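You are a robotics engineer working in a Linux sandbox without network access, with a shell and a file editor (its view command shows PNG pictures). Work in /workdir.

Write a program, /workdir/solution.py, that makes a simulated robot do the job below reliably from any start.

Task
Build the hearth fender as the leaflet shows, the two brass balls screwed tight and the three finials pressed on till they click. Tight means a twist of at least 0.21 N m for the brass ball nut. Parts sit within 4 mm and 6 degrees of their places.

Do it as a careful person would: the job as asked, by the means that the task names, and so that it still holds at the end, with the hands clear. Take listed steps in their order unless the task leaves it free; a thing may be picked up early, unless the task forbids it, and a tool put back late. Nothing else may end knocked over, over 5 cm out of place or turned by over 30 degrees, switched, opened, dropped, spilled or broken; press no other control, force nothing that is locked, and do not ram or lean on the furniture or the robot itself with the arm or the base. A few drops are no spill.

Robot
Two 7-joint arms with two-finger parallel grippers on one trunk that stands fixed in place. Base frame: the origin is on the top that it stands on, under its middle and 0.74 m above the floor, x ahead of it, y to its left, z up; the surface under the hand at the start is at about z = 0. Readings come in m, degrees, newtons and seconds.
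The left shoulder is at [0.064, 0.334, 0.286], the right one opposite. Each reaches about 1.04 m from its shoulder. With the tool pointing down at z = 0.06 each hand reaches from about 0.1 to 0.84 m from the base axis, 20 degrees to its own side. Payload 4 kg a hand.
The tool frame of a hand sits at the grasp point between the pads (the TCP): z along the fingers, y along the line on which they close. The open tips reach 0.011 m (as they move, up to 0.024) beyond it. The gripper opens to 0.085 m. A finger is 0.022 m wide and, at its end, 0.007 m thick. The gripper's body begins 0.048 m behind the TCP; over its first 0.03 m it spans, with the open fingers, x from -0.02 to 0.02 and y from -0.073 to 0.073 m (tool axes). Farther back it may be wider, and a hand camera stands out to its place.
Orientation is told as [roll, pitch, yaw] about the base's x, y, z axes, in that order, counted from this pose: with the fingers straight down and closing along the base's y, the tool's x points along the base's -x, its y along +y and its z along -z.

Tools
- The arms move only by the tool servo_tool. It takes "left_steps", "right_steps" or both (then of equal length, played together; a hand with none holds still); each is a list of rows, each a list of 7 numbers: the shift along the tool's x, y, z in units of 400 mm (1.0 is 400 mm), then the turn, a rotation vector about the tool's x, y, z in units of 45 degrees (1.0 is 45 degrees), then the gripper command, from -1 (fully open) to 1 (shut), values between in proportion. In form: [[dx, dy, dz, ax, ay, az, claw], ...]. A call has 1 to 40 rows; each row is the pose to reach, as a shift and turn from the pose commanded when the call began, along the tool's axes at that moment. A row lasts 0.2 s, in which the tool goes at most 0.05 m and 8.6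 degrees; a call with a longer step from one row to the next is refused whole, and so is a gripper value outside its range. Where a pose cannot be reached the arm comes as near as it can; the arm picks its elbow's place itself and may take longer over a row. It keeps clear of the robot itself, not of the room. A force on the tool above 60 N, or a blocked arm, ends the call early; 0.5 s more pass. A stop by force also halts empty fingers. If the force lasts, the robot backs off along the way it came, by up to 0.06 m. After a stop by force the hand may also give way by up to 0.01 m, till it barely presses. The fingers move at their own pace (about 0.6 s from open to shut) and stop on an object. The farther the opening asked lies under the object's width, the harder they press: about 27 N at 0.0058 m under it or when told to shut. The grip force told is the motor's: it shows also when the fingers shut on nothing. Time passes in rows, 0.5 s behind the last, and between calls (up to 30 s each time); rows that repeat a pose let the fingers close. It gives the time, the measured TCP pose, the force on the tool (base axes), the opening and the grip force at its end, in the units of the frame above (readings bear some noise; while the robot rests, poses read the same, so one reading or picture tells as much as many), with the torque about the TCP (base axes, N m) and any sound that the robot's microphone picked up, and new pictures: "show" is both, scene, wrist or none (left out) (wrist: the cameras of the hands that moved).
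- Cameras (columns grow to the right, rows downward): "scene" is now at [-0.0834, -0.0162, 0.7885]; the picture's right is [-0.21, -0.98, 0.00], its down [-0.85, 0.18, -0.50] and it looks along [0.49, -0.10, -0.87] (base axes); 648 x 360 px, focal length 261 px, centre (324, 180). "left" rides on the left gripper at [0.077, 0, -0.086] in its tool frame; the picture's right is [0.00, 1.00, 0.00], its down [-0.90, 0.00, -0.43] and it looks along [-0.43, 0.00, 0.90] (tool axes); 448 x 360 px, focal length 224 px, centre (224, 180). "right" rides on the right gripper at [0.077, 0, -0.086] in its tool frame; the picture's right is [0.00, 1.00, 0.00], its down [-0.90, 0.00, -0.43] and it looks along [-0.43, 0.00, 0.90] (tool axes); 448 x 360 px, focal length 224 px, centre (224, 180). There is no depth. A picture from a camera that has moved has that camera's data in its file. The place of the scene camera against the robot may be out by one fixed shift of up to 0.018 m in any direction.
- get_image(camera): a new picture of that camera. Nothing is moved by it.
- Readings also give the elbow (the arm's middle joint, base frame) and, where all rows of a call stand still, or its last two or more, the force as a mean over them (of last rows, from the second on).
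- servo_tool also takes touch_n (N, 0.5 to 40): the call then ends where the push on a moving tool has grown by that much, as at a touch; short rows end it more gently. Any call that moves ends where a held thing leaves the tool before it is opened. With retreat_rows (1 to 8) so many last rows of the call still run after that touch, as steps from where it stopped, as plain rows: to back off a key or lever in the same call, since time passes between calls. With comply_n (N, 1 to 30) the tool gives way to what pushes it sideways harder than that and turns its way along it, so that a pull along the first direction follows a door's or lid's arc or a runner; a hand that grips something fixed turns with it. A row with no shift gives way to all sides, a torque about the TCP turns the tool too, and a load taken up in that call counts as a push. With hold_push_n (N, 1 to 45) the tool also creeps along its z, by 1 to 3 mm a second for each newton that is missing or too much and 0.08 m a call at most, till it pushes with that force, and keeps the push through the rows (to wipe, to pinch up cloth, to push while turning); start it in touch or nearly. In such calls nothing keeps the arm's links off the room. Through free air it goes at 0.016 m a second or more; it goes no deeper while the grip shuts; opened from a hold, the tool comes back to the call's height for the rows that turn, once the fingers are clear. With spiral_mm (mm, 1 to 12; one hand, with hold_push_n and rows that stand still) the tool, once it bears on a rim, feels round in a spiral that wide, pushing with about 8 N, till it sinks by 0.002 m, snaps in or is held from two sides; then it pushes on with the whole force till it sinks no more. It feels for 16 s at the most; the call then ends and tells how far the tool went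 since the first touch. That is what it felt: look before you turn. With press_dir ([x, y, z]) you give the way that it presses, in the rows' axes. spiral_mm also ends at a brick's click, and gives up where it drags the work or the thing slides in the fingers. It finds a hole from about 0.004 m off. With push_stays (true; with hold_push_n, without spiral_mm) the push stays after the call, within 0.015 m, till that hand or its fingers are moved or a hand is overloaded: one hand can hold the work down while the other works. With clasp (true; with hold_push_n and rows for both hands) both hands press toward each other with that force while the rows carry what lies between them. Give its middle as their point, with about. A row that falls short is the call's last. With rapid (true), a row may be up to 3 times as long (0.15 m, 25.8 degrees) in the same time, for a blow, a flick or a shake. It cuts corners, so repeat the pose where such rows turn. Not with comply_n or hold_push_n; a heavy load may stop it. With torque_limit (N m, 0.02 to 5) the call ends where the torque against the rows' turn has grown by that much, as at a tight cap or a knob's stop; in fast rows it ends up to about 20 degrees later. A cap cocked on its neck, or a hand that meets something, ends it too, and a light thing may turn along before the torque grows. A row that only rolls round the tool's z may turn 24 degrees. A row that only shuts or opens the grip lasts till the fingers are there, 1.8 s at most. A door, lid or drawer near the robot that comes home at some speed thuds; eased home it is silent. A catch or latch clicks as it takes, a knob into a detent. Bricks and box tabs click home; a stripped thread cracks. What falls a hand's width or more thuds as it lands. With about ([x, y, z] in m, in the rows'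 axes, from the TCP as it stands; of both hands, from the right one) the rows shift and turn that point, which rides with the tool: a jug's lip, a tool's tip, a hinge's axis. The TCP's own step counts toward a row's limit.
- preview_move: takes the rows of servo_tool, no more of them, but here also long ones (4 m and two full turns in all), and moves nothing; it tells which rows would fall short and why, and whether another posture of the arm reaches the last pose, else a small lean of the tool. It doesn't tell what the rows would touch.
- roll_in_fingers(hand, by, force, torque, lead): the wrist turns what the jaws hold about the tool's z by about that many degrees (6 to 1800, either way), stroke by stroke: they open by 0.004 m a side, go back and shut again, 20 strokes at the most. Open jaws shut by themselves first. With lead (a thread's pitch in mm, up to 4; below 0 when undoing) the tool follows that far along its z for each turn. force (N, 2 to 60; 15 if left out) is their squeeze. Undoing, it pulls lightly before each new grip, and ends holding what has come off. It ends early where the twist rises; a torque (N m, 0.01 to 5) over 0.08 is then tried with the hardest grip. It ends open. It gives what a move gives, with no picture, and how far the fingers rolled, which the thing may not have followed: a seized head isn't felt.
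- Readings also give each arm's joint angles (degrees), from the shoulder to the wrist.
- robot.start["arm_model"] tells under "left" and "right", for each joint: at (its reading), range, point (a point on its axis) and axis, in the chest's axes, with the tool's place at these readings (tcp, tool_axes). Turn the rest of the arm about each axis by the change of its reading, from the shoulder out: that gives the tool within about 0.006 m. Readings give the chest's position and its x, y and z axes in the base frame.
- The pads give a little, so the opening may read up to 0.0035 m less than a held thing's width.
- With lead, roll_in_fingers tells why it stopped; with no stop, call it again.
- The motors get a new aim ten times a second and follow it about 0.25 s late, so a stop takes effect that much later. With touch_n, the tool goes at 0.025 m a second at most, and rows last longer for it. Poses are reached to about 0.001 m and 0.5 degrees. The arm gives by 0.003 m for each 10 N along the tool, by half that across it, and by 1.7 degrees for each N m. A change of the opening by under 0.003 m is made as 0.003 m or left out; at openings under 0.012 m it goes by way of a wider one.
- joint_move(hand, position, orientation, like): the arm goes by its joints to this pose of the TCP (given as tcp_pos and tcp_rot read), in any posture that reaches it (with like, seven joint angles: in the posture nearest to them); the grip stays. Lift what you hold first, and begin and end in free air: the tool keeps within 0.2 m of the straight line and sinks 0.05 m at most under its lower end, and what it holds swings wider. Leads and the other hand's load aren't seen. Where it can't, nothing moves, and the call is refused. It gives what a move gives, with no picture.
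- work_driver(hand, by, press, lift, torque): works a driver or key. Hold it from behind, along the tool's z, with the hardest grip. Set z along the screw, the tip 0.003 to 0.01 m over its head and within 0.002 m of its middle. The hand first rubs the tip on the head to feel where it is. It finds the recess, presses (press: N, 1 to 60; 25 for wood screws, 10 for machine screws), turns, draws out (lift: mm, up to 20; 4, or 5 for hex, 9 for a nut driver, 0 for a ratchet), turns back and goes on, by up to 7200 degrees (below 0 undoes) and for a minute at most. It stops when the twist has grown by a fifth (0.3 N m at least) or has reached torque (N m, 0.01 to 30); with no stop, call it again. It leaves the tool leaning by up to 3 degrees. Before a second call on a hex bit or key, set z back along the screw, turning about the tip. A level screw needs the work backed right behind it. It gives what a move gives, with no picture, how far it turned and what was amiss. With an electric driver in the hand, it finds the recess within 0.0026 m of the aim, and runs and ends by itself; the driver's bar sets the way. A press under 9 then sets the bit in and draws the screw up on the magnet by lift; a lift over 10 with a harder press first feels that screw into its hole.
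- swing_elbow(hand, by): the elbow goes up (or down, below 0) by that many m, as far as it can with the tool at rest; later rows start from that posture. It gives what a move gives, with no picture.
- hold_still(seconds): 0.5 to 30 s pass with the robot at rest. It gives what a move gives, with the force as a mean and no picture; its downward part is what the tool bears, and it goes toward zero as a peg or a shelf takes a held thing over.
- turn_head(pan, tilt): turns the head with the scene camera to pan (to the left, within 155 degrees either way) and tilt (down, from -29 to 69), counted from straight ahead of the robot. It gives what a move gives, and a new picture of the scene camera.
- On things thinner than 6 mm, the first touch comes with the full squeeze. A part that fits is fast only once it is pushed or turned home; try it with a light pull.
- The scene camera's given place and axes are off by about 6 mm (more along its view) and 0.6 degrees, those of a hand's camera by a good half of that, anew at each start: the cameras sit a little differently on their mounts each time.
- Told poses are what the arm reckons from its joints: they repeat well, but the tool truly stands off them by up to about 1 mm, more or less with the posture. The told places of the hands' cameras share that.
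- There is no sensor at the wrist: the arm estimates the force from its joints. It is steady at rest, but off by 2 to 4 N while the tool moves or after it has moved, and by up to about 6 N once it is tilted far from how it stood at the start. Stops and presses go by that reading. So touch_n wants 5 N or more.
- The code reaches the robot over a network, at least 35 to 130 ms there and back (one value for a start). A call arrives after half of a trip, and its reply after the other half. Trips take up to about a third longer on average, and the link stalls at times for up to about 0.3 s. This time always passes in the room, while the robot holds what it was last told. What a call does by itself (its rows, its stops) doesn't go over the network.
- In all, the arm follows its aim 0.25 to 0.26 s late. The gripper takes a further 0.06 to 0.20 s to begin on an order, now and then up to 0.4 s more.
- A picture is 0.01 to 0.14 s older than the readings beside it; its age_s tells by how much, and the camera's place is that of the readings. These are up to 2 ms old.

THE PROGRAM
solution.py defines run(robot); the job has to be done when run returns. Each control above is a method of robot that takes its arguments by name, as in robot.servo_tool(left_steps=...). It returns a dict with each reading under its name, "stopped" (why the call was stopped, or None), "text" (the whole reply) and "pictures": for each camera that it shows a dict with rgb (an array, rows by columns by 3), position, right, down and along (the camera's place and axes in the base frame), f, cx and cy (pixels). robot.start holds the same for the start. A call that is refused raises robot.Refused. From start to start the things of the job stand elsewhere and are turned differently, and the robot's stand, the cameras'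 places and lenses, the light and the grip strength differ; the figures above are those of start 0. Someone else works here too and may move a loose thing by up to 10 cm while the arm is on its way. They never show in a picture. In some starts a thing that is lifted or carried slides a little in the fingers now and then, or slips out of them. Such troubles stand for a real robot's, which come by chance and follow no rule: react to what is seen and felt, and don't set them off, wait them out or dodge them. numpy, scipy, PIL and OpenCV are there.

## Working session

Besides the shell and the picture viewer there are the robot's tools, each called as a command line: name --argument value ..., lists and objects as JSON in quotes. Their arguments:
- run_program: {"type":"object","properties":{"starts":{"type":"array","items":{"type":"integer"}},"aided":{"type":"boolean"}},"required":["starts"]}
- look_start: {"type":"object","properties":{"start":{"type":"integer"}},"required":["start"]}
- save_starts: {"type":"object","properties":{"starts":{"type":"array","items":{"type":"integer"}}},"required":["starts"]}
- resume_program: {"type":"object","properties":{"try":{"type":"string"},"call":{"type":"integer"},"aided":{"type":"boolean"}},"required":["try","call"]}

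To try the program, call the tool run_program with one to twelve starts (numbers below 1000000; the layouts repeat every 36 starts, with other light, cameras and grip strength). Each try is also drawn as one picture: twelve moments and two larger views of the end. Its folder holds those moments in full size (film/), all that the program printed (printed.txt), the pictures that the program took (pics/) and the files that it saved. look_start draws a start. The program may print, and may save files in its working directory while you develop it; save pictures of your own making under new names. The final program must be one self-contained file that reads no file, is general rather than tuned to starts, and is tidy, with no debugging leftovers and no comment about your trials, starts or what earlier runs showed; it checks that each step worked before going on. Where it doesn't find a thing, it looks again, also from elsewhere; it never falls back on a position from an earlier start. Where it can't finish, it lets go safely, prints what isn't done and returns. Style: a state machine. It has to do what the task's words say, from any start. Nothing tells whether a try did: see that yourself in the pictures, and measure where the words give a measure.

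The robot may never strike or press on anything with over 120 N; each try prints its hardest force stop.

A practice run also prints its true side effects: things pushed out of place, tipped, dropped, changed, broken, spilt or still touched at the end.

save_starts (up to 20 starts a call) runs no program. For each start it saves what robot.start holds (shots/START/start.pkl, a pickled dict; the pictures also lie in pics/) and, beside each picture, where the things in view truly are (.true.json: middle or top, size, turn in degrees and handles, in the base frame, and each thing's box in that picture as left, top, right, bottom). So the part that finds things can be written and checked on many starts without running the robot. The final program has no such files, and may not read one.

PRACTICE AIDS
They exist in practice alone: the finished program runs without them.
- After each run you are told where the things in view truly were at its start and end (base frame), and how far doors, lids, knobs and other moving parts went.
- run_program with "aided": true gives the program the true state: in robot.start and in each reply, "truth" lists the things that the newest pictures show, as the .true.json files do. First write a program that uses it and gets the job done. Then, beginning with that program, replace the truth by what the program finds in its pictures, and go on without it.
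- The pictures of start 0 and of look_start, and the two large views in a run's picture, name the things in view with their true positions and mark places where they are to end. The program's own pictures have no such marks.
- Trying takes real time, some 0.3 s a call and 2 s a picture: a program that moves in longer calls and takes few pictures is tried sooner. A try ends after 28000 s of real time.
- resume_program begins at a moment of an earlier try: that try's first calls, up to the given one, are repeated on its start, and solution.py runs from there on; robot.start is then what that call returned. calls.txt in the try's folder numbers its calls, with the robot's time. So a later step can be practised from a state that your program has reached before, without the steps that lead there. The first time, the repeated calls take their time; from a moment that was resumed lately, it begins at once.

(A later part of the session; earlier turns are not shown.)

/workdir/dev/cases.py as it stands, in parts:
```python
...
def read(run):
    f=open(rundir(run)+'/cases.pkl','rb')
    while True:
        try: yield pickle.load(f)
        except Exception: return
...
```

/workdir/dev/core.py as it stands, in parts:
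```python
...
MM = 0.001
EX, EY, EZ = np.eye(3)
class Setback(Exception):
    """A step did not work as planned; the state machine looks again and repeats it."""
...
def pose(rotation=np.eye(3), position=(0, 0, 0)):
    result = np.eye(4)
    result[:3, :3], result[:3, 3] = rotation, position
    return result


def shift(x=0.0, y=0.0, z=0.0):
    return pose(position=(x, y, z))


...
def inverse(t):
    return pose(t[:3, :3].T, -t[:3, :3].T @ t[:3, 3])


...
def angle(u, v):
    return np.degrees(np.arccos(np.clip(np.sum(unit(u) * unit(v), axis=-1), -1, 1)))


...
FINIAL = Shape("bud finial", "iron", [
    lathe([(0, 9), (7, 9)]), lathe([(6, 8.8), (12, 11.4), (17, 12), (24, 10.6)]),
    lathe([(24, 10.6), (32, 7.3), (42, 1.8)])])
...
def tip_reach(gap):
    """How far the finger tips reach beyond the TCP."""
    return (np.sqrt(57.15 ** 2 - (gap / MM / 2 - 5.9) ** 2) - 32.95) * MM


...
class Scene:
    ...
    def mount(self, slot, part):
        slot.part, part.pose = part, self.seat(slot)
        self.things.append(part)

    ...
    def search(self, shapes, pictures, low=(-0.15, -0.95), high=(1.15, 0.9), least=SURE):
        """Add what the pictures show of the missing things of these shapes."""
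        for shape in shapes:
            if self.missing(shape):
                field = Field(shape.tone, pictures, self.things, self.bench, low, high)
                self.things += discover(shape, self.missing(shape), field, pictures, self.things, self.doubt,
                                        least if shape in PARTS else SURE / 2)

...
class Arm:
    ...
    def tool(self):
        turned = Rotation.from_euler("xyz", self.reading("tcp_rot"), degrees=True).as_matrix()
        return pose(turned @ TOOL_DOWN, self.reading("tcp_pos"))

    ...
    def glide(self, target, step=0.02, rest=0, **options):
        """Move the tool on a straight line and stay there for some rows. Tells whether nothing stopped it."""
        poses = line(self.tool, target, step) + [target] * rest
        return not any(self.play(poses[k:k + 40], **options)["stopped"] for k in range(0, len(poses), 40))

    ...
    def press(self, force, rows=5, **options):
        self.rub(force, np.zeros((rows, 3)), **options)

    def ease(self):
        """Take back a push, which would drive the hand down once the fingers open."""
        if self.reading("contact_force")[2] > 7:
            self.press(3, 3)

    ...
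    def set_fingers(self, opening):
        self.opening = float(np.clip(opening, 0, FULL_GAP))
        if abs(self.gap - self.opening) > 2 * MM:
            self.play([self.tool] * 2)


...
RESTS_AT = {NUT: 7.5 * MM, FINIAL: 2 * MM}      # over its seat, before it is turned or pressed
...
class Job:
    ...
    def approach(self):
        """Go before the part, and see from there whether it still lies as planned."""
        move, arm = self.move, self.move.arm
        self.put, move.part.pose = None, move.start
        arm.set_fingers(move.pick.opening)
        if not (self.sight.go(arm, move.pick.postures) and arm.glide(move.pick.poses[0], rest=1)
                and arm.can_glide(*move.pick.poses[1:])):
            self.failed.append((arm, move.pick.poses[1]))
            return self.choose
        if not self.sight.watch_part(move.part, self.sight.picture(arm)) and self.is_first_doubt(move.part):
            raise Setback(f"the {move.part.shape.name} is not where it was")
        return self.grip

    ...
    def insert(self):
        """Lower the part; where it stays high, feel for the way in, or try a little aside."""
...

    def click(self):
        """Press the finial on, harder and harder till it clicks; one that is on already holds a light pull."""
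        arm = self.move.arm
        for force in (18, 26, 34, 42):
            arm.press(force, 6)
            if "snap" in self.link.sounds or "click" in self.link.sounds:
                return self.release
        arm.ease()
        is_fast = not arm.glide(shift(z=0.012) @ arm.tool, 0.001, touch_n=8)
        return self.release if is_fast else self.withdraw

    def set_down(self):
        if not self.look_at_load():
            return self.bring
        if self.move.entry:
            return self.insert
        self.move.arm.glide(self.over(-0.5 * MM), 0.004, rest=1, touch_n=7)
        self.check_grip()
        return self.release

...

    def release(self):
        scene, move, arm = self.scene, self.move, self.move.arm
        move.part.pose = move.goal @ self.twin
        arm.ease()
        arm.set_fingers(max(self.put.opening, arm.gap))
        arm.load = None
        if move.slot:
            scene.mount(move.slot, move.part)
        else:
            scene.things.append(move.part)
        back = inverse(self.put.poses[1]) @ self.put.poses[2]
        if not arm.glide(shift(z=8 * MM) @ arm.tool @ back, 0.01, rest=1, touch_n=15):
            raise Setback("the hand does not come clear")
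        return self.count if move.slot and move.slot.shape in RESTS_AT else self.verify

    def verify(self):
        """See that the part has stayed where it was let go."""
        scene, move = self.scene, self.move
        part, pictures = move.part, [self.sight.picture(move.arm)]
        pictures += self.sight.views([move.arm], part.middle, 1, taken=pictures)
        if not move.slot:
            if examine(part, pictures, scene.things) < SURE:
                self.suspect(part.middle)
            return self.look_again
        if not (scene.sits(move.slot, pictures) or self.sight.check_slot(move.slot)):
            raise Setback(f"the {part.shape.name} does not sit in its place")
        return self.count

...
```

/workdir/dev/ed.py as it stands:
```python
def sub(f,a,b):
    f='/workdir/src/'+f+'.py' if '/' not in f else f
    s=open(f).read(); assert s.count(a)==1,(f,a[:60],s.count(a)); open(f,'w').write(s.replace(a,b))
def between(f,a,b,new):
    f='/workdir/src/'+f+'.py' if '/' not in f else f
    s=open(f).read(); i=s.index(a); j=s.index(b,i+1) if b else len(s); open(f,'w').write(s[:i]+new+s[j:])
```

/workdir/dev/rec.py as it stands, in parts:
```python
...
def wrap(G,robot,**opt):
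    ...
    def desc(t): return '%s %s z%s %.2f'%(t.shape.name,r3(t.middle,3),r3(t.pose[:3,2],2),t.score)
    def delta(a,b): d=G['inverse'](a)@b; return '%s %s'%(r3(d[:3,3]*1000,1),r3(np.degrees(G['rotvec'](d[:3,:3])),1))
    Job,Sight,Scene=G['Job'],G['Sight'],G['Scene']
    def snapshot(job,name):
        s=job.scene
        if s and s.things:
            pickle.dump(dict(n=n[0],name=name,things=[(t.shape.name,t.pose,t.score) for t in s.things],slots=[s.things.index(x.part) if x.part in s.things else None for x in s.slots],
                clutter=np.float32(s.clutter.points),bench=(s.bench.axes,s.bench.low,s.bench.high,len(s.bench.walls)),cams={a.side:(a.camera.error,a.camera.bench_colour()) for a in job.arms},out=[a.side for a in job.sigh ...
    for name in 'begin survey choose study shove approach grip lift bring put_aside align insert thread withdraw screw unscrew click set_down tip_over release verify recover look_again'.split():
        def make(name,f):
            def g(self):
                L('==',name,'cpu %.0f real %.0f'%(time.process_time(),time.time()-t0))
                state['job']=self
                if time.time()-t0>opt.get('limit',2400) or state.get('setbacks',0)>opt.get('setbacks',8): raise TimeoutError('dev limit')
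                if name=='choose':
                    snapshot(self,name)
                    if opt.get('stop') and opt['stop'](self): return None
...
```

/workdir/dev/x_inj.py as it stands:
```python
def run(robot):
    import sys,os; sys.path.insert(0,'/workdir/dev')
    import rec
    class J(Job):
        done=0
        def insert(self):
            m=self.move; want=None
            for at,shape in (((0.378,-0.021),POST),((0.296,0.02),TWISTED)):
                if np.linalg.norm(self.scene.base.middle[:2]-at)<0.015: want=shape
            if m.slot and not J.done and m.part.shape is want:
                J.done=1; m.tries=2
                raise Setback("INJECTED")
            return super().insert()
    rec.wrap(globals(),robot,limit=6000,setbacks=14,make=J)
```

```bash
cd /workdir; ls runs/027_start241 | head -60; grep -n "^== \|SETBACK\|height\|move \|PRINT" runs/027_start241/log.txt | tail -150 | cut -c1-200
```

```text
calls.txt
cases.pkl
film
film.png
log.txt
ov
printed.txt
rec.pkl
snap_0067.pkl
snap_0102.pkl
snap_0135.pkl
snap_0159.pkl
snap_0192.pkl
snap_0225.pkl
snap_0256.pkl
snap_0285.pkl
snap_0314.pkl
snap_0345.pkl
snap_0374.pkl
snap_0411.pkl
snap_0440.pkl
snap_0459.pkl
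snap_0492.pkl
snap_0518.pkl
snap_0524.pkl
snap_0551.pkl
snap_0575.pkl
snap_0601.pkl
snap_0627.pkl
snap_0635.pkl
snap_0700.pkl
snap_0714.pkl
snap_0729.pkl
snap_0744.pkl
snap_0806.pkl
snap_0820.pkl
snap_0883.pkl
snap_0899.pkl
snap_0962.pkl
snap_0978.pkl
snap_1041.pkl
snap_1057.pkl
snap_1120.pkl
snap_1134.pkl
snap_1202.pkl
snap_1218.pkl
snap_1257.pkl
snap_1286.pkl
snap_1292.pkl
snap_1309.pkl
snap_1318.pkl
snap_1348.pkl
solution.py
1389:== bring cpu 242 real 4257
1394:== set_down cpu 243 real 4267
1399:== release cpu 243 real 4274
1402:== verify cpu 243 real 4281
1407:== look_again cpu 244 real 4289
1422:== choose cpu 247 real 4313
1423:== study cpu 247 real 4313
1440:== look_again cpu 250 real 4358
1441:== choose cpu 250 real 4358
1442:  move bud finial [0.525, -0.399, 0.021] z[-0.0, 0.0, 1.0] 0.98 right to slot 14 cost 0.7 grip [0.0, 0.0, 0.034] lean 0 open 0.048
1443:== approach cpu 251 real 4358
1450:== grip cpu 251 real 4372
1454:== lift cpu 251 real 4377
1456:== bring cpu 251 real 4381
1461:== align cpu 252 real 4394
1468:== insert cpu 252 real 4400
1473:  height 0.7
1474:== click cpu 252 real 4410
1481:  height -0.2
1482:== withdraw cpu 252 real 4451
1484:== bring cpu 252 real 4455
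1489:== align cpu 253 real 4459
1496:== insert cpu 253 real 4465
1501:  height -6.7
1502:== withdraw cpu 253 real 4474
1504:!! SETBACK the bud finial does not go in
1505:PRINT Setback: the bud finial does not go in
1506:== recover cpu 253 real 4478
1507:== put_aside cpu 253 real 4478
1508:== bring cpu 254 real 4479
1513:== set_down cpu 254 real 4488
1518:== release cpu 254 real 4495
1521:== verify cpu 254 real 4500
1526:== look_again cpu 255 real 4509
1541:== choose cpu 258 real 4535
1542:== study cpu 258 real 4535
1559:== look_again cpu 262 real 4574
1560:== choose cpu 262 real 4574
1561:  move bud finial [0.525, -0.399, 0.021] z[0.0, 0.0, 1.0] 0.97 right to slot 14 cost 0.4 grip [0.0, 0.0, 0.034] lean 0 open 0.048
1562:== approach cpu 262 real 4574
1569:== grip cpu 262 real 4582
1573:== lift cpu 262 real 4587
1575:== bring cpu 262 real 4591
1580:== align cpu 263 real 4598
1587:== insert cpu 263 real 4606
1592:  height 1.2
1593:== click cpu 263 real 4621
1600:  height -0.3
1601:== withdraw cpu 263 real 4676
1603:== bring cpu 263 real 4680
1608:== align cpu 264 real 4687
1615:== insert cpu 265 real 4693
1620:  height -7.7
1621:== withdraw cpu 265 real 4704
1623:!! SETBACK the bud finial does not go in
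1624:PRINT Setback: the bud finial does not go in
1625:== recover cpu 265 real 4709
1626:== put_aside cpu 265 real 4709
1627:== bring cpu 266 real 4710
1632:== set_down cpu 266 real 4719
1637:== release cpu 266 real 4727
1640:== verify cpu 266 real 4732
1645:== look_again cpu 267 real 4743
1660:== choose cpu 270 real 4764
1661:== study cpu 270 real 4764
1676:== look_again cpu 274 real 4807
1677:== choose cpu 274 real 4807
1678:  move bud finial [0.524, -0.399, 0.021] z[-0.0, 0.0, 1.0] 0.99 right to slot 14 cost 0.4 grip [0.0, 0.0, 0.034] lean 0 open 0.048
1679:== approach cpu 274 real 4807
1686:== grip cpu 275 real 4816
1690:== lift cpu 275 real 4821
1692:== bring cpu 275 real 4826
1697:== align cpu 275 real 4835
1704:== insert cpu 276 real 4842
1709:  height 0.7
1710:== click cpu 276 real 4854
1717:  height 0.2
1718:== withdraw cpu 276 real 4904
1720:== bring cpu 276 real 4908
1724:== align cpu 276 real 4911
1731:== insert cpu 277 real 4919
1736:  height -7.2
1737:== withdraw cpu 277 real 4928
1739:!! SETBACK the bud finial does not go in
1740:PRINT Setback: the bud finial does not go in
1741:== recover cpu 277 real 4934
1742:== put_aside cpu 277 real 4934
1743:== bring cpu 278 real 4934
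1748:== set_down cpu 278 real 4946
1753:== release cpu 278 real 4954
1756:== verify cpu 278 real 4959
1761:== look_again cpu 279 real 4970
1782:== choose cpu 285 real 5013
1783:== study cpu 285 real 5013
1800:== look_again cpu 288 real 5063
1801:== choose cpu 288 real 5063
1802:  move bud finial [0.535, -0.364, 0.011] z[0.23, 0.94, -0.24] 0.95 left to slot 14 cost 6.0 grip [-0.017, 0.0, 0.024] lean 39 open 0.048
1803:== approach cpu 289 real 5064
1811:== grip cpu 290 real 5080
1815:== lift cpu 290 real 5087
1817:== bring cpu 290 real 5092
1824:== align cpu 291 real 5114
1830:== insert cpu 291 real 5118
1845:  height 2.4
1846:== click cpu 292 real 5155
1849:  height -5.3
1850:== release cpu 292 real 5172
1854:PRINT Step 8: a bud finial is in place
1855:== look_again cpu 292 real 5194
1856:== choose cpu 292 real 5194
1857:  move bud finial [0.156, -0.362, 0.012] z[-0.64, -0.77, 0.02] 0.95 left to [0.45, -0.045, 0.016] cost 3.2 grip [-0.016, 0.0, 0.011] lean 26 open 0.032
1858:== approach cpu 301 real 5204
1866:== grip cpu 302 real 5227
1870:== lift cpu 302 real 5233
1872:== bring cpu 302 real 5236
1873:  #1269 joint_move REFUSED it found no way there; nothing moved
1875:  #1271 joint_move REFUSED it found no way there; nothing moved
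1881:== set_down cpu 302 real 5259
1886:== release cpu 302 real 5267
1889:== verify cpu 302 real 5273
1895:== look_again cpu 303 real 5286
1896:== choose cpu 303 real 5286
1897:== study cpu 303 real 5286
1904:== look_again cpu 305 real 5307
1905:== choose cpu 305 real 5307
1906:  move bud finial [0.455, -0.022, 0.011] z[-0.13, 0.96, -0.24] 0.99 left to slot 15 cost 5.1 grip [-0.016, 0.0, 0.026] lean 49 open 0.048
1907:== approach cpu 309 real 5310
1913:!! SETBACK the bud finial is not where it was
1915:PRINT Setback: the bud finial is not where it was
1916:== recover cpu 309 real 5330
1919:== look_again cpu 309 real 5336
1936:== choose cpu 312 real 5370
1937:== study cpu 312 real 5370
1947:== look_again cpu 315 real 5399
1948:== choose cpu 315 real 5399
1949:  move bud finial [0.455, -0.022, 0.011] z[-0.12, 0.96, -0.24] 0.99 left to slot 15 cost 4.8 grip [-0.016, 0.0, 0.026] lean 49 open 0.048
1950:== approach cpu 318 real 5402
1957:== grip cpu 318 real 5418
1961:== lift cpu 318 real 5425
1963:== bring cpu 318 real 5431
1971:== align cpu 320 real 5466
1978:== insert cpu 320 real 5474
1983:  height 2.9
1984:== click cpu 320 real 5491
1986:  height -1.1
1987:== release cpu 320 real 5498
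1991:PRINT Step 8: a bud finial is in place
1992:== look_again cpu 320 real 5510
1993:== choose cpu 320 real 5510
1997:PRINT The fender is built.
```

```bash
cd /workdir; sed -n 1442,1505p runs/027_start241/log.txt | cut -c1-330; sed -n 1830,1856p runs/027_start241/log.txt | cut -c1-330
```

```text
  move bud finial [0.525, -0.399, 0.021] z[-0.0, 0.0, 1.0] 0.98 right to slot 14 cost 0.7 grip [0.0, 0.0, 0.034] lean 0 open 0.048
== approach cpu 251 real 4358
  #979 servo r t2316 [0.5106, -0.4236, 0.1336] [0.1, -33.4, 60.1] F [2.2, -0.3, -1.5] g 0.0485  
  #980 joint r t2320 [0.5247, -0.3982, 0.137] [-0.1, -18.4, -180.0] F [-0.9, 0.5, 0.0] g 0.0485  
  #981 joint r t2327 [0.5254, -0.3986, 0.1041] [-0.2, -0.1, -60.0] F [0.4, 0.4, 0.3] g 0.0485  
  #982 servo r t2328 [0.5255, -0.3987, 0.1039] [0.1, 0.4, -60.0] F [0.7, 0.9, 0.4] g 0.0485  
  #984 pic right
  pre bud finial [0.525, -0.399, 0.021] z[0.0, 0.0, 1.0] 0.98 support 0.73 like [0.93, 0.0] moved [-0.0, 0.0, 0.0] [-0.0, 0.0, 0.0]  
== grip cpu 251 real 4372
  #985 servo r t2329 [0.5251, -0.3982, 0.0788] [0.2, -0.3, -60.0] F [0.5, 1.2, -0.3] g 0.0485  
  #986 servo r t2332 [0.5249, -0.3988, 0.034] [-0.2, 0.0, -60.0] F [0.0, -0.4, -0.2] g 0.0485 {'touch_n': 10} 
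  #987 servo r t2333 [0.5248, -0.3988, 0.0339] [-0.2, 0.0, -60.0] F [-0.2, -0.4, 0.1] g 0.0236  
== lift cpu 251 real 4377
  #988 servo r t2336 [0.5255, -0.399, 0.089] [-0.2, -0.1, -60.0] F [-0.6, 0.5, -0.3] g 0.0236 {'touch_n': 18} 
== bring cpu 251 real 4381
  #989 joint r t2341 [0.4083, -0.1642, 0.347] [0.0, 0.1, -103.3] F [0.5, 0.1, -2.3] g 0.0236  
  #990 joint r t2343 [0.3437, -0.0888, 0.2767] [-0.1, 0.1, -103.3] F [1.4, -0.2, -1.9] g 0.0236  
  #991 servo r t2344 [0.3436, -0.0884, 0.2771] [-0.1, 0.1, -103.8] F [1.3, -0.5, -1.9] g 0.0236  
  put lean 0 cost 0.2
== align cpu 252 real 4394
  #994 servo r t2346 [0.3087, -0.053, 0.2769] [-0.1, 0.1, -103.8] F [0.4, 0.5, -1.6] g 0.0236  
  #995 pic right
  load mid [0.1, 0.4, 0.1] rot [-0.2, 0.0, -0.0] 
  #996 servo r t2347 [0.3436, -0.0888, 0.2772] [-0.1, -0.4, -103.3] F [1.1, 0.4, -2.2] g 0.0236  
  #997 pic right
  fender True 0.69 [0.1, 0.2, 0.0] [0.0, 0.0, -0.1] 
== insert cpu 252 real 4400
  #998 servo r t2349 [0.3431, -0.0885, 0.2772] [-0.2, 0.1, -103.8] F [1.0, 0.4, -2.4] g 0.0236  
  #999 servo r t2351 [0.3436, -0.0881, 0.2507] [-0.2, 0.1, -103.8] F [0.9, 0.4, -0.8] g 0.0236 {'touch_n': 8} 
  #1000 servo r t2352 [0.3422, -0.089, 0.2479] [-0.2, 0.1, -103.2] F [0.2, 0.1, -0.9] g 0.0236 {'touch_n': 8} 
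  #1001 servo r t2354 [0.3438, -0.0888, 0.2328] [-0.1, -0.4, -103.8] F [0.4, -1.7, 0.5] g 0.0236 {'touch_n': 8} stopped in row 8 (right hand): TOUCH
  height 0.7
== click cpu 252 real 4410
  #1002 servo r t2356 [0.3445, -0.0876, 0.2268] [0.2, -0.1, -103.7] F [-0.4, -0.8, 12.7] g 0.0236 {'hold_push_n': 18} 
  #1003 servo r t2358 [0.3449, -0.087, 0.2216] [0.0, 0.2, -103.7] F [-1.2, -5.4, 26.9] g 0.0236 {'hold_push_n': 26} 
  #1004 servo r t2359 [0.345, -0.0871, 0.2215] [0.1, 0.5, -103.6] F [-2.3, -5.4, 34.8] g 0.0236 {'hold_push_n': 34} 
  #1005 servo r t2361 [0.3453, -0.0871, 0.2215] [0.0, 0.5, -103.6] F [-3.4, -6.5, 40.9] g 0.0236 {'hold_push_n': 42} 
  #1006 servo r t2362 [0.344, -0.087, 0.2219] [0.0, -0.2, -103.7] F [-0.2, -0.8, 3.4] g 0.0236 {'hold_push_n': 3} 
  #1007 servo r t2366 [0.3433, -0.0879, 0.2319] [-0.1, -0.4, -103.7] F [0.0, -0.3, -1.4] g 0.0236 {'touch_n': 8} 
  height -0.2
== withdraw cpu 252 real 4451
  #1008 servo r t2368 [0.343, -0.0885, 0.2772] [-0.2, 0.1, -103.8] F [0.4, 0.3, -2.6] g 0.0236 {'touch_n': 18} 
== bring cpu 252 real 4455
  #1009 joint r t2370 [0.3436, -0.0887, 0.3471] [-0.1, 0.1, -96.1] F [0.9, 1.0, -2.2] g 0.0236  
  #1010 joint r t2372 [0.3432, -0.0881, 0.2769] [-0.4, -0.1, -88.7] F [0.8, 1.8, -1.5] g 0.0236  
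  #1011 servo r t2372 [0.343, -0.0893, 0.2775] [0.1, -0.2, -88.7] F [1.2, 1.5, -1.4] g 0.0236  
  put lean 0 cost 0.1
== align cpu 253 real 4459
  #1014 servo r t2374 [0.393, -0.0892, 0.2771] [0.1, -0.2, -88.7] F [1.5, -0.1, -2.3] g 0.0236  
  #1015 pic right
  load mid [-0.0, 0.2, -0.0] rot [-0.0, 0.0, 0.0] 
  #1016 servo r t2376 [0.3432, -0.0882, 0.2779] [-0.4, 0.1, -88.4] F [0.4, -0.7, -2.4] g 0.0236  
  #1017 pic right
  fender True 0.63 [-1.0, -0.8, 0.0] [0.0, 0.0, 0.2] 
== insert cpu 253 real 4465
  #1018 servo r t2377 [0.3442, -0.0894, 0.2777] [-0.4, 0.1, -88.4] F [0.2, -0.7, -2.3] g 0.0236  
  #1019 servo r t2379 [0.3441, -0.0896, 0.25] [0.1, 0.0, -88.4] F [0.9, 0.0, -1.5] g 0.0236 {'touch_n': 8} 
  #1020 servo r t2380 [0.3444, -0.0897, 0.2477] [-0.4, 0.1, -88.4] F [0.9, 0.6, -1.3] g 0.0236 {'touch_n': 8} 
  #1021 servo r t2382 [0.3436, -0.0892, 0.2254] [0.1, 0.1, -88.4] F [0.4, 3.5, -0.9] g 0.0236 {'touch_n': 8} 
  height -6.7
== withdraw cpu 253 real 4474
  #1022 servo r t2385 [0.3438, -0.0903, 0.2772] [-0.3, -0.2, -88.4] F [1.5, -0.1, -2.3] g 0.0236 {'touch_n': 18} 
!! SETBACK the bud finial does not go in
PRINT Setback: the bud finial does not go in
== insert cpu 291 real 5118
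  #1239 servo l t2810 [0.3273, -0.0878, 0.2679] [-0.3, -64.5, 1.4] F [-0.5, -0.4, -0.7] g 0.0228  
  #1240 servo l t2812 [0.3277, -0.0879, 0.2405] [0.6, -65.0, 0.5] F [0.5, 0.0, -0.2] g 0.0228 {'touch_n': 8} 
  #1241 servo l t2813 [0.3265, -0.088, 0.2392] [0.6, -65.0, 0.6] F [0.7, 0.0, 0.1] g 0.0228 {'touch_n': 8} 
  #1242 servo l t2814 [0.3274, -0.088, 0.2367] [-1.1, -65.7, 2.2] F [0.2, -0.8, -0.2] g 0.0228 {'touch_n': 8} stopped in row 4 (left hand): TOUCH
  #1243 servo l t2815 [0.3273, -0.0884, 0.2465] [0.4, -64.5, 0.8] F [0.8, 0.3, -2.0] g 0.0228 {'touch_n': 18} 
  #1244 servo l t2816 [0.33, -0.0885, 0.2461] [0.5, -65.0, 0.2] F [-0.3, 0.3, -1.9] g 0.0228  
  #1245 servo l t2817 [0.3301, -0.0878, 0.2405] [0.2, -64.9, 0.9] F [0.1, -0.3, -1.2] g 0.0228 {'touch_n': 8} 
  #1246 servo l t2818 [0.3303, -0.0875, 0.2384] [-1.0, -65.4, 2.0] F [0.0, 0.1, 0.2] g 0.0228 {'touch_n': 8} 
  #1247 servo l t2819 [0.3305, -0.0879, 0.2366] [-0.9, -65.4, 2.2] F [0.8, -0.3, 1.2] g 0.0228 {'touch_n': 8} stopped in row 4 (left hand): TOUCH
  #1248 servo l t2821 [0.3267, -0.0885, 0.2455] [0.4, -64.9, 0.5] F [-0.2, -0.8, -1.8] g 0.0228 {'touch_n': 18} 
  #1249 servo l t2821 [0.3245, -0.088, 0.2455] [0.4, -64.9, 0.4] F [1.7, 0.4, -2.6] g 0.0228  
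  #1250 servo l t2823 [0.3232, -0.0891, 0.2408] [0.5, -64.8, 0.9] F [0.6, -0.1, -1.2] g 0.0228 {'touch_n': 8} 
  #1251 servo l t2823 [0.3243, -0.0882, 0.2385] [-0.8, -65.3, 2.0] F [1.2, -1.1, -0.9] g 0.0228 {'touch_n': 8} 
  #1252 servo l t2826 [0.3244, -0.0893, 0.2249] [-1.6, -65.3, 2.4] F [1.7, -3.2, -0.8] g 0.0228 {'touch_n': 8} stopped in row 7 (left hand): TOUCH
  height 2.4
== click cpu 292 real 5155
  #1253 servo l t2827 [0.3244, -0.0891, 0.2194] [-1.0, -65.8, 1.7] F [-0.7, -0.8, 15.7] g 0.0228 {'hold_push_n': 18} 
  #1254 servo l t2829 [0.3243, -0.0891, 0.2172] [-0.8, -66.3, 1.7] F [-3.2, 0.0, 25.7] g 0.0228 {'hold_push_n': 26} heard: snap
  height -5.3
== release cpu 292 real 5172
  #1255 servo l t2830 [0.3242, -0.089, 0.2177] [-0.3, -65.1, 1.0] F [-0.1, -2.8, 3.0] g 0.0228 {'hold_push_n': 3} 
  #1256 servo l t2832 [0.3241, -0.0881, 0.2169] [-0.2, -65.2, 0.9] F [0.3, -0.6, 2.7] g 0.0401  
  #1257 servo l t2836 [0.2613, -0.089, 0.2548] [-0.4, -65.1, 1.1] F [1.0, 0.7, -1.5] g 0.0401 {'touch_n': 15} 
PRINT Step 8: a bud finial is in place
== look_again cpu 292 real 5194
== choose cpu 292 real 5194
```

```bash
cd /workdir; cat src/b1_shapes.py | sed -n 60,222p
```

```text
class Shape:
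    """Solids of one colour, with holes that go through and pits that do not."""

    def __init__(self, name, tone, solids, holes=(), pits=()):
        self.name, self.tone = name, tone
        self.solids, self.holes, self.pits = list(solids), list(holes), list(pits)
        self.vertices = np.vstack([s.vertices for s in self.solids])
        self.middle = (self.vertices.min(0) + self.vertices.max(0)) / 2
        self.spheres = np.vstack([s.spheres() for s in self.solids])

    def distance(self, points):
        outside = np.min([s.distance(points) for s in self.solids], 0)
        for hole in self.holes:
            outside = np.maximum(outside, -hole.distance(points * (1, 1, 0) + hole.frame[2, 3] * EZ).clip(None, 3 * MM))
        return outside


PLACES = (-120, -60, 0, 60, 120)        # mm along the base, where the bars stand
RACK_PLACES = (-96, -48, 0, 48, 96)
BASE_TOP, SOCKET_FLOOR, RACK_TOP, RACK_FLOOR = 46 * MM, 16 * MM, 40 * MM, 8 * MM
KNUCKLE, COLLAR, SHOULDER, BAR_LENGTH = 75 * MM, 118 * MM, 174 * MM, 197 * MM      # above a bar's foot
RAIL_THICKNESS, RING_RADIUS, BALL_MIDDLE, BUD_BELLY = 8 * MM, 23.3 * MM, 20 * MM, 18 * MM


def squares(places, low, high, half):
    return [box((x - half, x + half), (-half, half), (low, high)) for x in places]


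def make_base():
    solids = [box((-145, 145), (-16, 16), (12, 46))]
    for x in (-90, 90):
        solids.append(box((x - 10, x + 10), (-59, 59), (0, 10)))
        solids += [strut((x - 10, y, 10), (x + 10, y, 10), 10) for y in (-59, 59)]
    return Shape("fender base", "iron", solids, pits=squares(PLACES, 16, 44.2, 6.5))


SHANK = Solid([(0, 5), (1, 6), (173, 6)])
PIN = lathe([(173, 4), (191.5, 4), (197, 2)])
BASE = make_base()
FEET = Shape("ends of the base's feet", "iron", [box((x - 10, x + 10), (y - 14, y + 14), (0, 12))
                                                 for x in (-90, 90) for y in (-54, 54)])
POST = Shape("collared post", "iron", [SHANK, Solid([(106, 11), (118, 11)]),
                                       lathe([(173, 4), (194.5, 4), (196, 2.8)])])
TWISTED = Shape("twisted bar", "iron", [SHANK, lathe([(42, 7.3), (104, 7.3)]), PIN])
KNUCKLED = Shape("knuckled bar", "iron", [
    SHANK, PIN, lathe([(64, 9), (71, 14.7), (79, 14.7), (86, 9)]),
    lathe([(57, 7), (59, 10.3), (62, 10.3)]), lathe([(88, 10.3), (91, 10.3), (93, 7)])])
CHANNEL = Shape("channel rail", "iron",
                [box((-140, 140), (-13, 13), (0, 8)), box((-140, 140), (9, 13), (8, 12)),
                 box((-140, 140), (-13, -9), (8, 12))], holes=squares(PLACES, 0, 8, 7.2))
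BRASS = Shape("brass rail", "brass", [box((-140, 140), (-12, 12), (0, 8))],
              holes=[lathe([(0, 4.6), (8, 4.6)], shift(x * MM)) for x in PLACES])
RING = Shape("forged ring", "iron", [lathe([(-6, 23.3), (6, 23.3)])],
             holes=[lathe([(-6, 19.3), (6, 19.3)])])
NUT = Shape("brass ball nut", "brass", [
    lathe([(0, 8.5), (7, 8.5)]),
    lathe([(6, 8.5), (12, 13.3), (17, 15.3), (23, 15.3), (29, 12.5), (33, 8), (35, 3)])])
FINIAL = Shape("bud finial", "iron", [
    lathe([(0, 9), (7, 9)]), lathe([(6, 8.8), (12, 11.4), (17, 12), (24, 10.6)]),
    lathe([(24, 10.6), (32, 7.3), (42, 1.8)])])
RACK = Shape("bar block", "wood", [box((-120, 120), (-40, 40), (0, 40))])
RING_BLOCK = Shape("ring block", "wood", [box((-112, 112), (-25, 25), (0, 16))])
LEAFLET = Shape("leaflet", "iron", [strut((0, 1, 1), (0, 152, 264), 1, 210), box((-210, 210), (0, 193), (0, 1))])
BARS, RAILS, ROUND = (POST, TWISTED, KNUCKLED), (CHANNEL, BRASS), (RING, NUT, FINIAL)
FIXTURES = {BASE: 1, RACK: 1, RING_BLOCK: 1}
PARTS = {CHANNEL: 1, BRASS: 1, KNUCKLED: 1, POST: 2, TWISTED: 2, NUT: 2, RING: 4, FINIAL: 3}

FULL_GAP = 0.0853


def tip_reach(gap):
    """How far the finger tips reach beyond the TCP."""
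    return (np.sqrt(57.15 ** 2 - (gap / MM / 2 - 5.9) ** 2) - 32.95) * MM


@functools.cache
def hand_shape(gap_mm):
    """The gripper with its camera and the wrist, in the tool frame."""
    half, tip = gap_mm / 2, tip_reach(gap_mm * MM) / MM
    solids = [box((-20, 20), (-18, 18), (-62, -48)), box((-20, 20), (-41, 41), (-100, -62)),
              lathe([(-275, 40), (-100, 39)]), box((-56, -30), (-20, 20), (-122, -82)),
              box((60, 101), (-22, 22), (-115, -82)), box((35, 92), (-48, 48), (-182, -128))]
    for side in (1, -1):
        knuckle = (0, side * (half + 26), tip - 46)
        crank = (0, side * 62, -88 + 0.28 * (85 - gap_mm))
        solids += [box((-11, 11), sorted((side * half, side * (half + 7))), (tip - 38, tip)),
                   box((-8, 8), sorted((side * (half + 7), side * (half + 12))), (tip - 38, tip - 8)),
                   strut((0, side * (half + 3), tip - 44), (0, side * (half + 31), tip - 46), 7, 13.5),
                   strut((0, side * 12.7, -77), (0, side * (half + 7), tip - 42), 6, 19.5),
                   strut(knuckle, crank, 7, 13.5)]
    return Shape("hand", None, solids)


class Thing:
    """A shape at a pose."""

    def __init__(self, shape, at):
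        self.shape, self.pose, self.score = shape, at, 1.0

    @property
    def middle(self):
        return carry(self.pose, self.shape.middle)

    @property
    def top(self):
        return carry(self.pose, self.shape.vertices)[:, 2].max()


MAST = Thing(Shape("mast", None, [lathe([(0, 48), (50, 48)]), box((-90, 60), (-30, 30), (50, 115)),
                                  strut((-15, 0, 110), (-160, 0, 700), 19)]), np.eye(4))
HEAD = Thing(Shape("head", None, [box((-250, -50), (-100, 100), (700, 860))]), np.eye(4))


class Obstacles:
    """The solids of some things as boxes and cylinders, for distances and lines of sight."""

    def __init__(self, things):
        placed = [(t.pose @ s.frame, s) for t in things for s in t.shape.solids]
        frames = np.array([f for f, _ in placed]).reshape(-1, 4, 4)
        self.rotation, self.centre = frames[:, :3, :3], frames[:, :3, 3]
        self.half = np.array([s.half for _, s in placed]).reshape(-1, 3)
        self.round = np.array([s.round for _, s in placed], bool)

    def distance(self, points, which):
        """Signed distance of each stack of points from the solid with the same index in which."""
        local = np.abs((points - self.centre[which, None]) @ self.rotation[which])
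        round_ = self.round[which]
        local[round_, :, 0] = np.hypot(local[round_, :, 0], local[round_, :, 1])
        excess = local - self.half[which, None]
        excess[round_, :, 1] = -1
        return np.sqrt((np.maximum(excess, 0) ** 2).sum(-1)) + np.minimum(excess.max(-1), 0)

    def clearance(self, centres, radii, most=0.04):
        """For each stack of spheres the free room around it, up to most."""
        free = np.full(len(centres), most)
        if not len(self.half):
            return free
        low, high = centres.min(1), centres.max(1)
        span = np.einsum("kij,kj->ki", np.abs(self.rotation), self.half) + most + radii.max()
        near = ((self.centre + span > low[:, None]) & (self.centre - span < high[:, None])).all(-1)
        stack, which = np.nonzero(near)
        for k in range(0, len(stack), 400):
            part = slice(k, k + 400)
            np.minimum.at(free, stack[part], (self.distance(centres[stack[part]], which[part]) - radii).min(1))
        return free

    def hides(self, eye, points, grow=0.0):
        """For each solid, which points lie behind it, seen from the eye."""
        hidden = np.zeros((len(self.half), len(points)), bool)
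        if not hidden.size:
            return hidden
        view, to_solids = unit(unit(points - eye).mean(0)), self.centre - eye
        size = np.linalg.norm(self.half + grow, axis=1) / np.linalg.norm(to_solids, axis=1)
        near = (size > 1) | (angle(to_solids, view) - np.degrees(np.arcsin(size.clip(0, 1)))
                             < angle(points - eye, view).max())
        half = (self.half * np.where(self.round[:, None], (0.87, 0.87, 1), 1) + grow)[near, None]
        origin = -to_solids[near, None] @ self.rotation[near]
        rays = (points - eye) @ self.rotation[near] + 1e-12
        first, second = (-half - origin) / rays, (half - origin) / rays
        enter, leave = np.minimum(first, second).max(-1), np.maximum(first, second).min(-1)
        short = 1 - (grow + 1.5 * MM) / np.linalg.norm(points - eye, axis=1)
        hidden[near] = (enter < leave) & (enter > 0) & (enter < short)
        return hidden
```

```bash
cd /workdir; cat > /tmp/w/clk.py <<'E'
import glob,re
for f in sorted(glob.glob('/workdir/runs/0[12]*/log.txt')):
    L=open(f).read().split('\n')
    for i,l in enumerate(L):
        if l.startswith('== click'):
            j=i+1
            while j<len(L) and not L[j].startswith('=='): j+=1
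            blk=L[i+1:j]
            if not any('snap' in b for b in blk):
                lean=[x for x in L[:i] if 'put lean' in x][-1]
                print(f.split('/')[-2],i,lean,L[i-1],L[j][:14])
                for b in [L[i-2]]+blk:
                    m=re.search(r'#(\d+) .*?(\[.*?\]) (\[.*?\]) F (\[.*?\]) g (\S+)',b)
                    if m: print('      ',m.group(1),m.group(2),m.group(4),m.group(5))
E
python3 /tmp/w/clk.py | cut -c1-120 | grep -v "^      " ; python3 /tmp/w/clk.py | awk '/start241/{s=1} /start/&&!/start241/{s=0} !s' | cut -c1-100 | tail -60
```

```text
016_start57 736   put lean 65 cost 1.0   height 6.1 == withdraw cp
016_start57 762   put lean 65 cost 0.9   height 1.2 == withdraw cp
016_start66 946   put lean 45 cost 1.1   height 2.1 == withdraw cp
016_start66 972   put lean 45 cost 0.9   height 2.7 == withdraw cp
020_start113 947   put lean 45 cost 1.2   height -2.7 == withdraw cp
020_start113 977   put lean 45 cost 1.0   height -3.5 == withdraw cp
024_start217 1287   put lean 55 cost 1.0   height 0.4 == withdraw cp
024_start217 1314   put lean 55 cost 1.0   height -3.7 == withdraw cp
024_start220 1041   put lean 55 cost 1.5   height 6.3 == withdraw cp
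024_start220 1067   put lean 55 cost 1.3   height -3.3 == withdraw cp
027_start241 954   put lean 0 cost 0.1   height 1.0 == withdraw cp
027_start241 1118   put lean 0 cost 0.1   height 0.9 == withdraw cp
027_start241 1235   put lean 0 cost 0.1   height 1.3 == withdraw cp
027_start241 1354   put lean 0 cost 0.1   height 1.2 == withdraw cp
027_start241 1473   put lean 0 cost 0.2   height 0.7 == withdraw cp
027_start241 1592   put lean 0 cost 0.1   height 1.2 == withdraw cp
027_start241 1709   put lean 0 cost 0.1   height 0.7 == withdraw cp
       647 [0.3651, 0.1966, 0.2266] [0.5, 0.1, 16.0] 0.0224
       648 [0.3648, 0.197, 0.2218] [0.7, -1.0, 26.1] 0.0221
       649 [0.3646, 0.197, 0.2216] [-0.1, -3.5, 33.6] 0.0221
       650 [0.3647, 0.1969, 0.2214] [-0.8, -3.9, 40.8] 0.0221
       651 [0.3648, 0.1971, 0.2216] [-0.4, -1.2, 23.7] 0.0221
016_start66 972   put lean 45 cost 0.9   height 2.7 == withdraw cp
       664 [0.3636, 0.1947, 0.2288] [2.3, 6.6, -2.4] 0.0221
       665 [0.3644, 0.1946, 0.2218] [0.7, 3.4, 16.8] 0.0221
       666 [0.3645, 0.1947, 0.2208] [-0.4, 0.8, 25.0] 0.024
       667 [0.3645, 0.1948, 0.2207] [-1.3, -2.3, 34.2] 0.024
       668 [0.3644, 0.1948, 0.2206] [-1.3, -3.6, 41.6] 0.024
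       669 [0.3641, 0.1948, 0.2207] [0.9, 1.2, 23.4] 0.024
020_start113 947   put lean 45 cost 1.2   height -2.7 == withdraw cp
       646 [0.3321, 0.0675, 0.2229] [0.2, 1.3, 0.6] 0.0235
       647 [0.3317, 0.0677, 0.2217] [0.1, -0.3, 17.5] 0.0235
       648 [0.3318, 0.0677, 0.2216] [-0.8, -1.7, 25.3] 0.0235
       649 [0.3318, 0.0678, 0.2215] [-1.6, -2.6, 33.1] 0.0235
       650 [0.332, 0.0678, 0.2214] [-2.4, -3.8, 41.1] 0.0235
       651 [0.3317, 0.0679, 0.2226] [0.6, 1.3, 4.4] 0.0235
       652 [0.3316, 0.0674, 0.2318] [0.7, 2.4, -0.7] 0.0235
020_start113 977   put lean 45 cost 1.0   height -3.5 == withdraw cp
       666 [0.3324, 0.0643, 0.2222] [-0.4, 2.1, 7.5] 0.0235
       667 [0.3324, 0.0647, 0.2217] [-1.2, 1.2, 17.2] 0.0235
       668 [0.3327, 0.0647, 0.2217] [-1.4, -0.4, 25.6] 0.0235
       669 [0.3326, 0.0646, 0.2217] [-2.2, -1.8, 33.3] 0.0235
       670 [0.3326, 0.0647, 0.2216] [-3.0, -3.5, 41.4] 0.0235
       671 [0.3324, 0.0648, 0.2227] [0.5, 3.4, 2.8] 0.0235
       672 [0.3321, 0.0652, 0.2328] [-0.2, 3.0, -0.3] 0.0235
024_start217 1287   put lean 55 cost 1.0   height 0.4 == withdraw cp
       870 [0.3449, 0.0601, 0.2249] [-0.1, 0.0, -0.3] 0.023
       871 [0.345, 0.0598, 0.2204] [-1.6, 0.9, 17.2] 0.0227
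       872 [0.3451, 0.0597, 0.2202] [-2.5, 1.6, 25.0] 0.0227
       873 [0.3451, 0.0596, 0.2201] [-2.7, 1.7, 31.9] 0.0227
       874 [0.3451, 0.0596, 0.22] [-3.2, 2.2, 41.1] 0.0227
       875 [0.3451, 0.0598, 0.2207] [-0.5, 0.2, 3.4] 0.0227
       876 [0.3454, 0.06, 0.2318] [0.1, 0.3, -0.7] 0.0227
024_start217 1314   put lean 55 cost 1.0   height -3.7 == withdraw cp
       888 [0.3497, 0.0535, 0.2207] [-0.6, 0.2, 7.5] 0.0227
       889 [0.3499, 0.0534, 0.2205] [-1.8, 0.8, 16.8] 0.0227
       890 [0.3499, 0.0533, 0.2203] [-2.5, 1.2, 25.8] 0.0227
       891 [0.3499, 0.0533, 0.2203] [-2.9, -0.1, 32.8] 0.0227
       892 [0.3499, 0.0531, 0.2201] [-4.0, 0.1, 41.9] 0.0227
       893 [0.3496, 0.0536, 0.2207] [-0.7, 0.1, 3.6] 0.0227
       894 [0.3497, 0.054, 0.2314] [0.3, 0.1, -0.8] 0.0227
024_start220 1041   put lean 55 cost 1.5   height 6.3 == withdraw cp
       715 [0.349, -0.2465, 0.2305] [-0.1, 1.1, 13.0] 0.0227
       716 [0.3491, -0.2474, 0.2288] [0.2, 0.3, 16.2] 0.0227
       717 [0.3484, -0.2478, 0.2207] [-0.8, 1.4, 23.3] 0.0227
       718 [0.3487, -0.2479, 0.2205] [-2.9, 3.9, 34.3] 0.0227
       719 [0.3488, -0.248, 0.2206] [-4.1, 5.6, 41.5] 0.0227
       720 [0.3483, -0.2479, 0.2208] [1.0, -2.1, 9.1] 0.0227
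       721 [0.3498, -0.2458, 0.2261] [2.7, 0.2, -1.6] 0.0227
024_start220 1067   put lean 55 cost 1.3   height -3.3 == withdraw cp
       732 [0.3463, -0.2464, 0.2209] [2.1, -0.1, 2.5] 0.0227
       733 [0.3471, -0.2461, 0.2206] [-0.6, 3.0, 17.0] 0.0205
       734 [0.3473, -0.2461, 0.2205] [-1.6, 5.1, 25.2] 0.0205
       735 [0.3475, -0.2461, 0.2203] [-3.1, 7.6, 33.4] 0.0205
       736 [0.3474, -0.2461, 0.2202] [-3.8, 8.9, 42.1] 0.0205
       737 [0.3473, -0.2463, 0.2208] [0.6, 2.1, 9.2] 0.0205
       738 [0.3471, -0.2456, 0.2272] [2.6, 0.8, -1.3] 0.0205
```

```bash
cd /workdir; cat > /tmp/w/e1.py <<'E'
import sys; sys.path.insert(0,'/workdir/dev')
from ed import *
between('h_job','    def click(self):','    def set_down(self):','''    def clicks(self):
        """Press down, harder and harder. Tells whether a click was heard."""
        for force in (18, 26, 34, 42):
            self.move.arm.press(force, 6)
            if "snap" in self.link.sounds or "click" in self.link.sounds:
                return True
        return False

    def click(self):
        """Press the finial on till it clicks; one that is on already holds a light pull."""
        arm = self.move.arm
        if self.clicks():
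            return self.release
        arm.ease()
        down = arm.tool
        if not arm.glide(shift(z=0.012) @ down, 0.001, touch_n=8):
            return self.release
        if angle(down[:3, 2], -EZ) > 30:
            return self.withdraw        # in a leaning hand it may have swivelled off its pin
        arm.glide(down, 0.002, touch_n=8)
        self.let_go()
        return self.thumb

    def thumb(self):
        """Press on a finial that slides in the grip with the shut finger tips."""
        arm, slot = self.move.arm, self.move.slot
        on_tip = pose(arm.tool[:3, :3], slot.part.middle + FINIAL.middle) @ shift(z=-tip_reach(0))
        arm.set_fingers(0)
        arm.glide(shift(z=0.02) @ on_tip, rest=1)
        is_on = not arm.glide(shift(z=-6 * MM) @ on_tip, 0.003, touch_n=8) and self.clicks()
        arm.ease()
        arm.glide(shift(z=0.04) @ on_tip)
        if not is_on:
            slot.part = None
            raise Setback("the bud finial does not click")
        return self.count

''')
between('h_job','    def release(self):','    def verify(self):','''    def let_go(self):
        """Leave the part at its goal, and take the hand back."""
        scene, move, arm = self.scene, self.move, self.move.arm
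        move.part.pose = move.goal @ self.twin
        arm.ease()
        arm.set_fingers(max(self.put.opening, arm.gap))
        arm.load = None
        if move.slot:
            scene.mount(move.slot, move.part)
        else:
            scene.things.append(move.part)
        back = inverse(self.put.poses[1]) @ self.put.poses[2]
        if not arm.glide(shift(z=8 * MM) @ arm.tool @ back, 0.01, rest=1, touch_n=15):
            raise Setback("the hand does not come clear")

    def release(self):
        self.let_go()
        return self.count if self.move.slot and self.move.slot.shape in RESTS_AT else self.verify

''')
sub('h_job','''        self.put, move.part.pose = None, move.start
''','''        self.put, move.part.pose, self.link.sounds = None, move.start, ""
''')
sub('/workdir/dev/rec.py','unscrew click set_down','unscrew click thumb set_down')
E
python3 /tmp/w/e1.py; grep -n "^== click" runs/027_start241/log.txt | head -2; sed -n 915,965p runs/027_start241/log.txt | cut -c1-150
```

```text
863:== click cpu 182 real 3171
955:== click cpu 197 real 3387
  #632 joint r t1651 [0.4633, -0.0503, 0.1329] [-0.1, -33.4, 120.2] F [-2.3, -0.4, 0.2] g 0.0851  
  #633 pic right
  #634 joint r t1655 [0.4474, -0.0251, 0.1365] [0.0, -18.4, -150.0] F [-2.1, -1.0, -0.4] g 0.0851  
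  #635 pic right
== look_again cpu 194 real 3323
== choose cpu 194 real 3323
  move bud finial [0.448, -0.025, 0.021] z[-0.0, 0.0, 1.0] 0.94 right to slot 14 cost 0.5 grip [0.0, 0.0, 0.034] lean 0 open 0.048
== approach cpu 195 real 3324
  #636 servo r t1657 [0.4477, -0.0252, 0.1366] [-0.1, -18.3, -150.1] F [-2.2, -1.1, -0.3] g 0.0485  
  #637 joint r t1662 [0.4495, -0.024, 0.3764] [7.9, -4.4, 149.8] F [-0.1, 0.9, 0.1] g 0.0485  
  #638 joint r t1665 [0.4483, -0.025, 0.1034] [0.0, 0.0, 90.0] F [0.0, -0.4, 0.0] g 0.0485  
  #639 servo r t1666 [0.4484, -0.0251, 0.1046] [0.0, 0.0, 90.0] F [0.0, -0.7, -0.5] g 0.0485  
  #641 pic right
  pre bud finial [0.448, -0.025, 0.021] z[-0.0, -0.0, 1.0] 0.94 support 0.77 like [0.77, 0.0] moved [-0.0, -0.1, -0.0] [0.0, -0.0, 0.0]  
== grip cpu 196 real 3338
  #642 servo r t1668 [0.4474, -0.0247, 0.078] [0.1, 0.0, 90.1] F [1.2, -0.6, -0.8] g 0.0485  
  #643 servo r t1670 [0.4484, -0.0247, 0.0346] [0.0, 0.0, 90.1] F [0.8, 0.6, -0.2] g 0.0485 {'touch_n': 10} 
  #644 servo r t1671 [0.4483, -0.0248, 0.0344] [0.0, 0.0, 90.1] F [0.7, 0.6, -0.5] g 0.0485  
  #645 servo r t1673 [0.4483, -0.0247, 0.0345] [0.0, 0.0, 90.0] F [0.8, 0.4, -0.7] g 0.0228  
== lift cpu 196 real 3345
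  #646 servo r t1676 [0.4481, -0.0243, 0.0892] [0.0, 0.0, 90.0] F [-0.3, 0.7, -1.3] g 0.0228 {'touch_n': 18} 
== bring cpu 196 real 3349
  #647 joint r t1678 [0.51, -0.102, 0.1603] [0.0, 0.0, 90.0] F [0.8, 0.2, -1.8] g 0.0228  
  #648 joint r t1681 [0.3435, -0.0908, 0.3476] [-0.2, 0.1, 151.2] F [-0.4, 1.5, -0.8] g 0.0228  
  #649 joint r t1682 [0.3432, -0.0906, 0.2771] [0.0, 0.0, 151.1] F [-0.3, -0.2, -1.8] g 0.0228  
  #650 servo r t1683 [0.3433, -0.0904, 0.2776] [0.0, 0.0, 151.1] F [-0.4, -0.2, -1.9] g 0.0228  
  put lean 0 cost 0.1
== align cpu 197 real 3363
  #653 servo r t1685 [0.3083, -0.0554, 0.2772] [0.0, 0.0, 151.1] F [0.7, 0.2, -0.9] g 0.0228  
  #654 pic right
  load mid [0.2, -0.7, 0.1] rot [0.1, 0.0, 0.0] 
  #655 servo r t1686 [0.3429, -0.0907, 0.278] [0.0, 0.0, 151.6] F [-0.3, 0.2, -1.1] g 0.0228  
  #656 pic right
  fender True 0.7 [0.9, -0.4, 0.0] [0.0, 0.0, 0.3] 
== insert cpu 197 real 3371
  #657 servo r t1688 [0.3436, -0.0897, 0.2783] [0.0, 0.0, 151.7] F [-0.6, 0.4, -1.2] g 0.0228  
  #658 servo r t1690 [0.3437, -0.0903, 0.2501] [0.3, 0.1, 151.3] F [0.2, 0.8, -1.0] g 0.0228 {'touch_n': 8} 
  #659 servo r t1691 [0.3437, -0.0894, 0.2487] [0.3, 0.1, 151.3] F [0.0, 0.0, -0.7] g 0.0228 {'touch_n': 8} 
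  #660 servo r t1693 [0.3436, -0.0892, 0.2335] [0.3, 0.0, 151.3] F [-0.7, 0.5, 0.8] g 0.0228 {'touch_n': 8} stopped in row 8 (right hand): TOUCH
  height 1.0
== click cpu 197 real 3387
  #661 servo r t1695 [0.345, -0.0892, 0.2295] [-0.1, -0.2, 151.2] F [-1.2, -0.8, 14.7] g 0.0232 {'hold_push_n': 18} 
  #662 servo r t1697 [0.3449, -0.0894, 0.2217] [0.0, -0.1, 151.2] F [-1.6, -1.6, 24.8] g 0.0228 {'hold_push_n': 26} 
  #663 servo r t1699 [0.3452, -0.0893, 0.2216] [0.0, -0.1, 151.2] F [-2.8, -2.7, 33.2] g 0.0228 {'hold_push_n': 34} 
  #664 servo r t1700 [0.3456, -0.0892, 0.2217] [0.0, -0.1, 151.2] F [-4.3, -4.3, 41.7] g 0.0228 {'hold_push_n': 42} 
  #665 servo r t1702 [0.3439, -0.0895, 0.2222] [0.3, -0.3, 151.2] F [-0.1, 0.6, 2.6] g 0.0228 {'hold_push_n': 3} 
  #666 servo r t1705 [0.3431, -0.0898, 0.2338] [0.2, -0.3, 151.3] F [0.3, 0.1, -0.4] g 0.0228 {'touch_n': 8} 
  height 1.3
== withdraw cpu 197 real 3443
  #667 servo r t1708 [0.3442, -0.0899, 0.2771] [0.2, -0.3, 151.8] F [-0.2, 0.5, -1.7] g 0.0228 {'touch_n': 18} 
== bring cpu 197 real 3447
```

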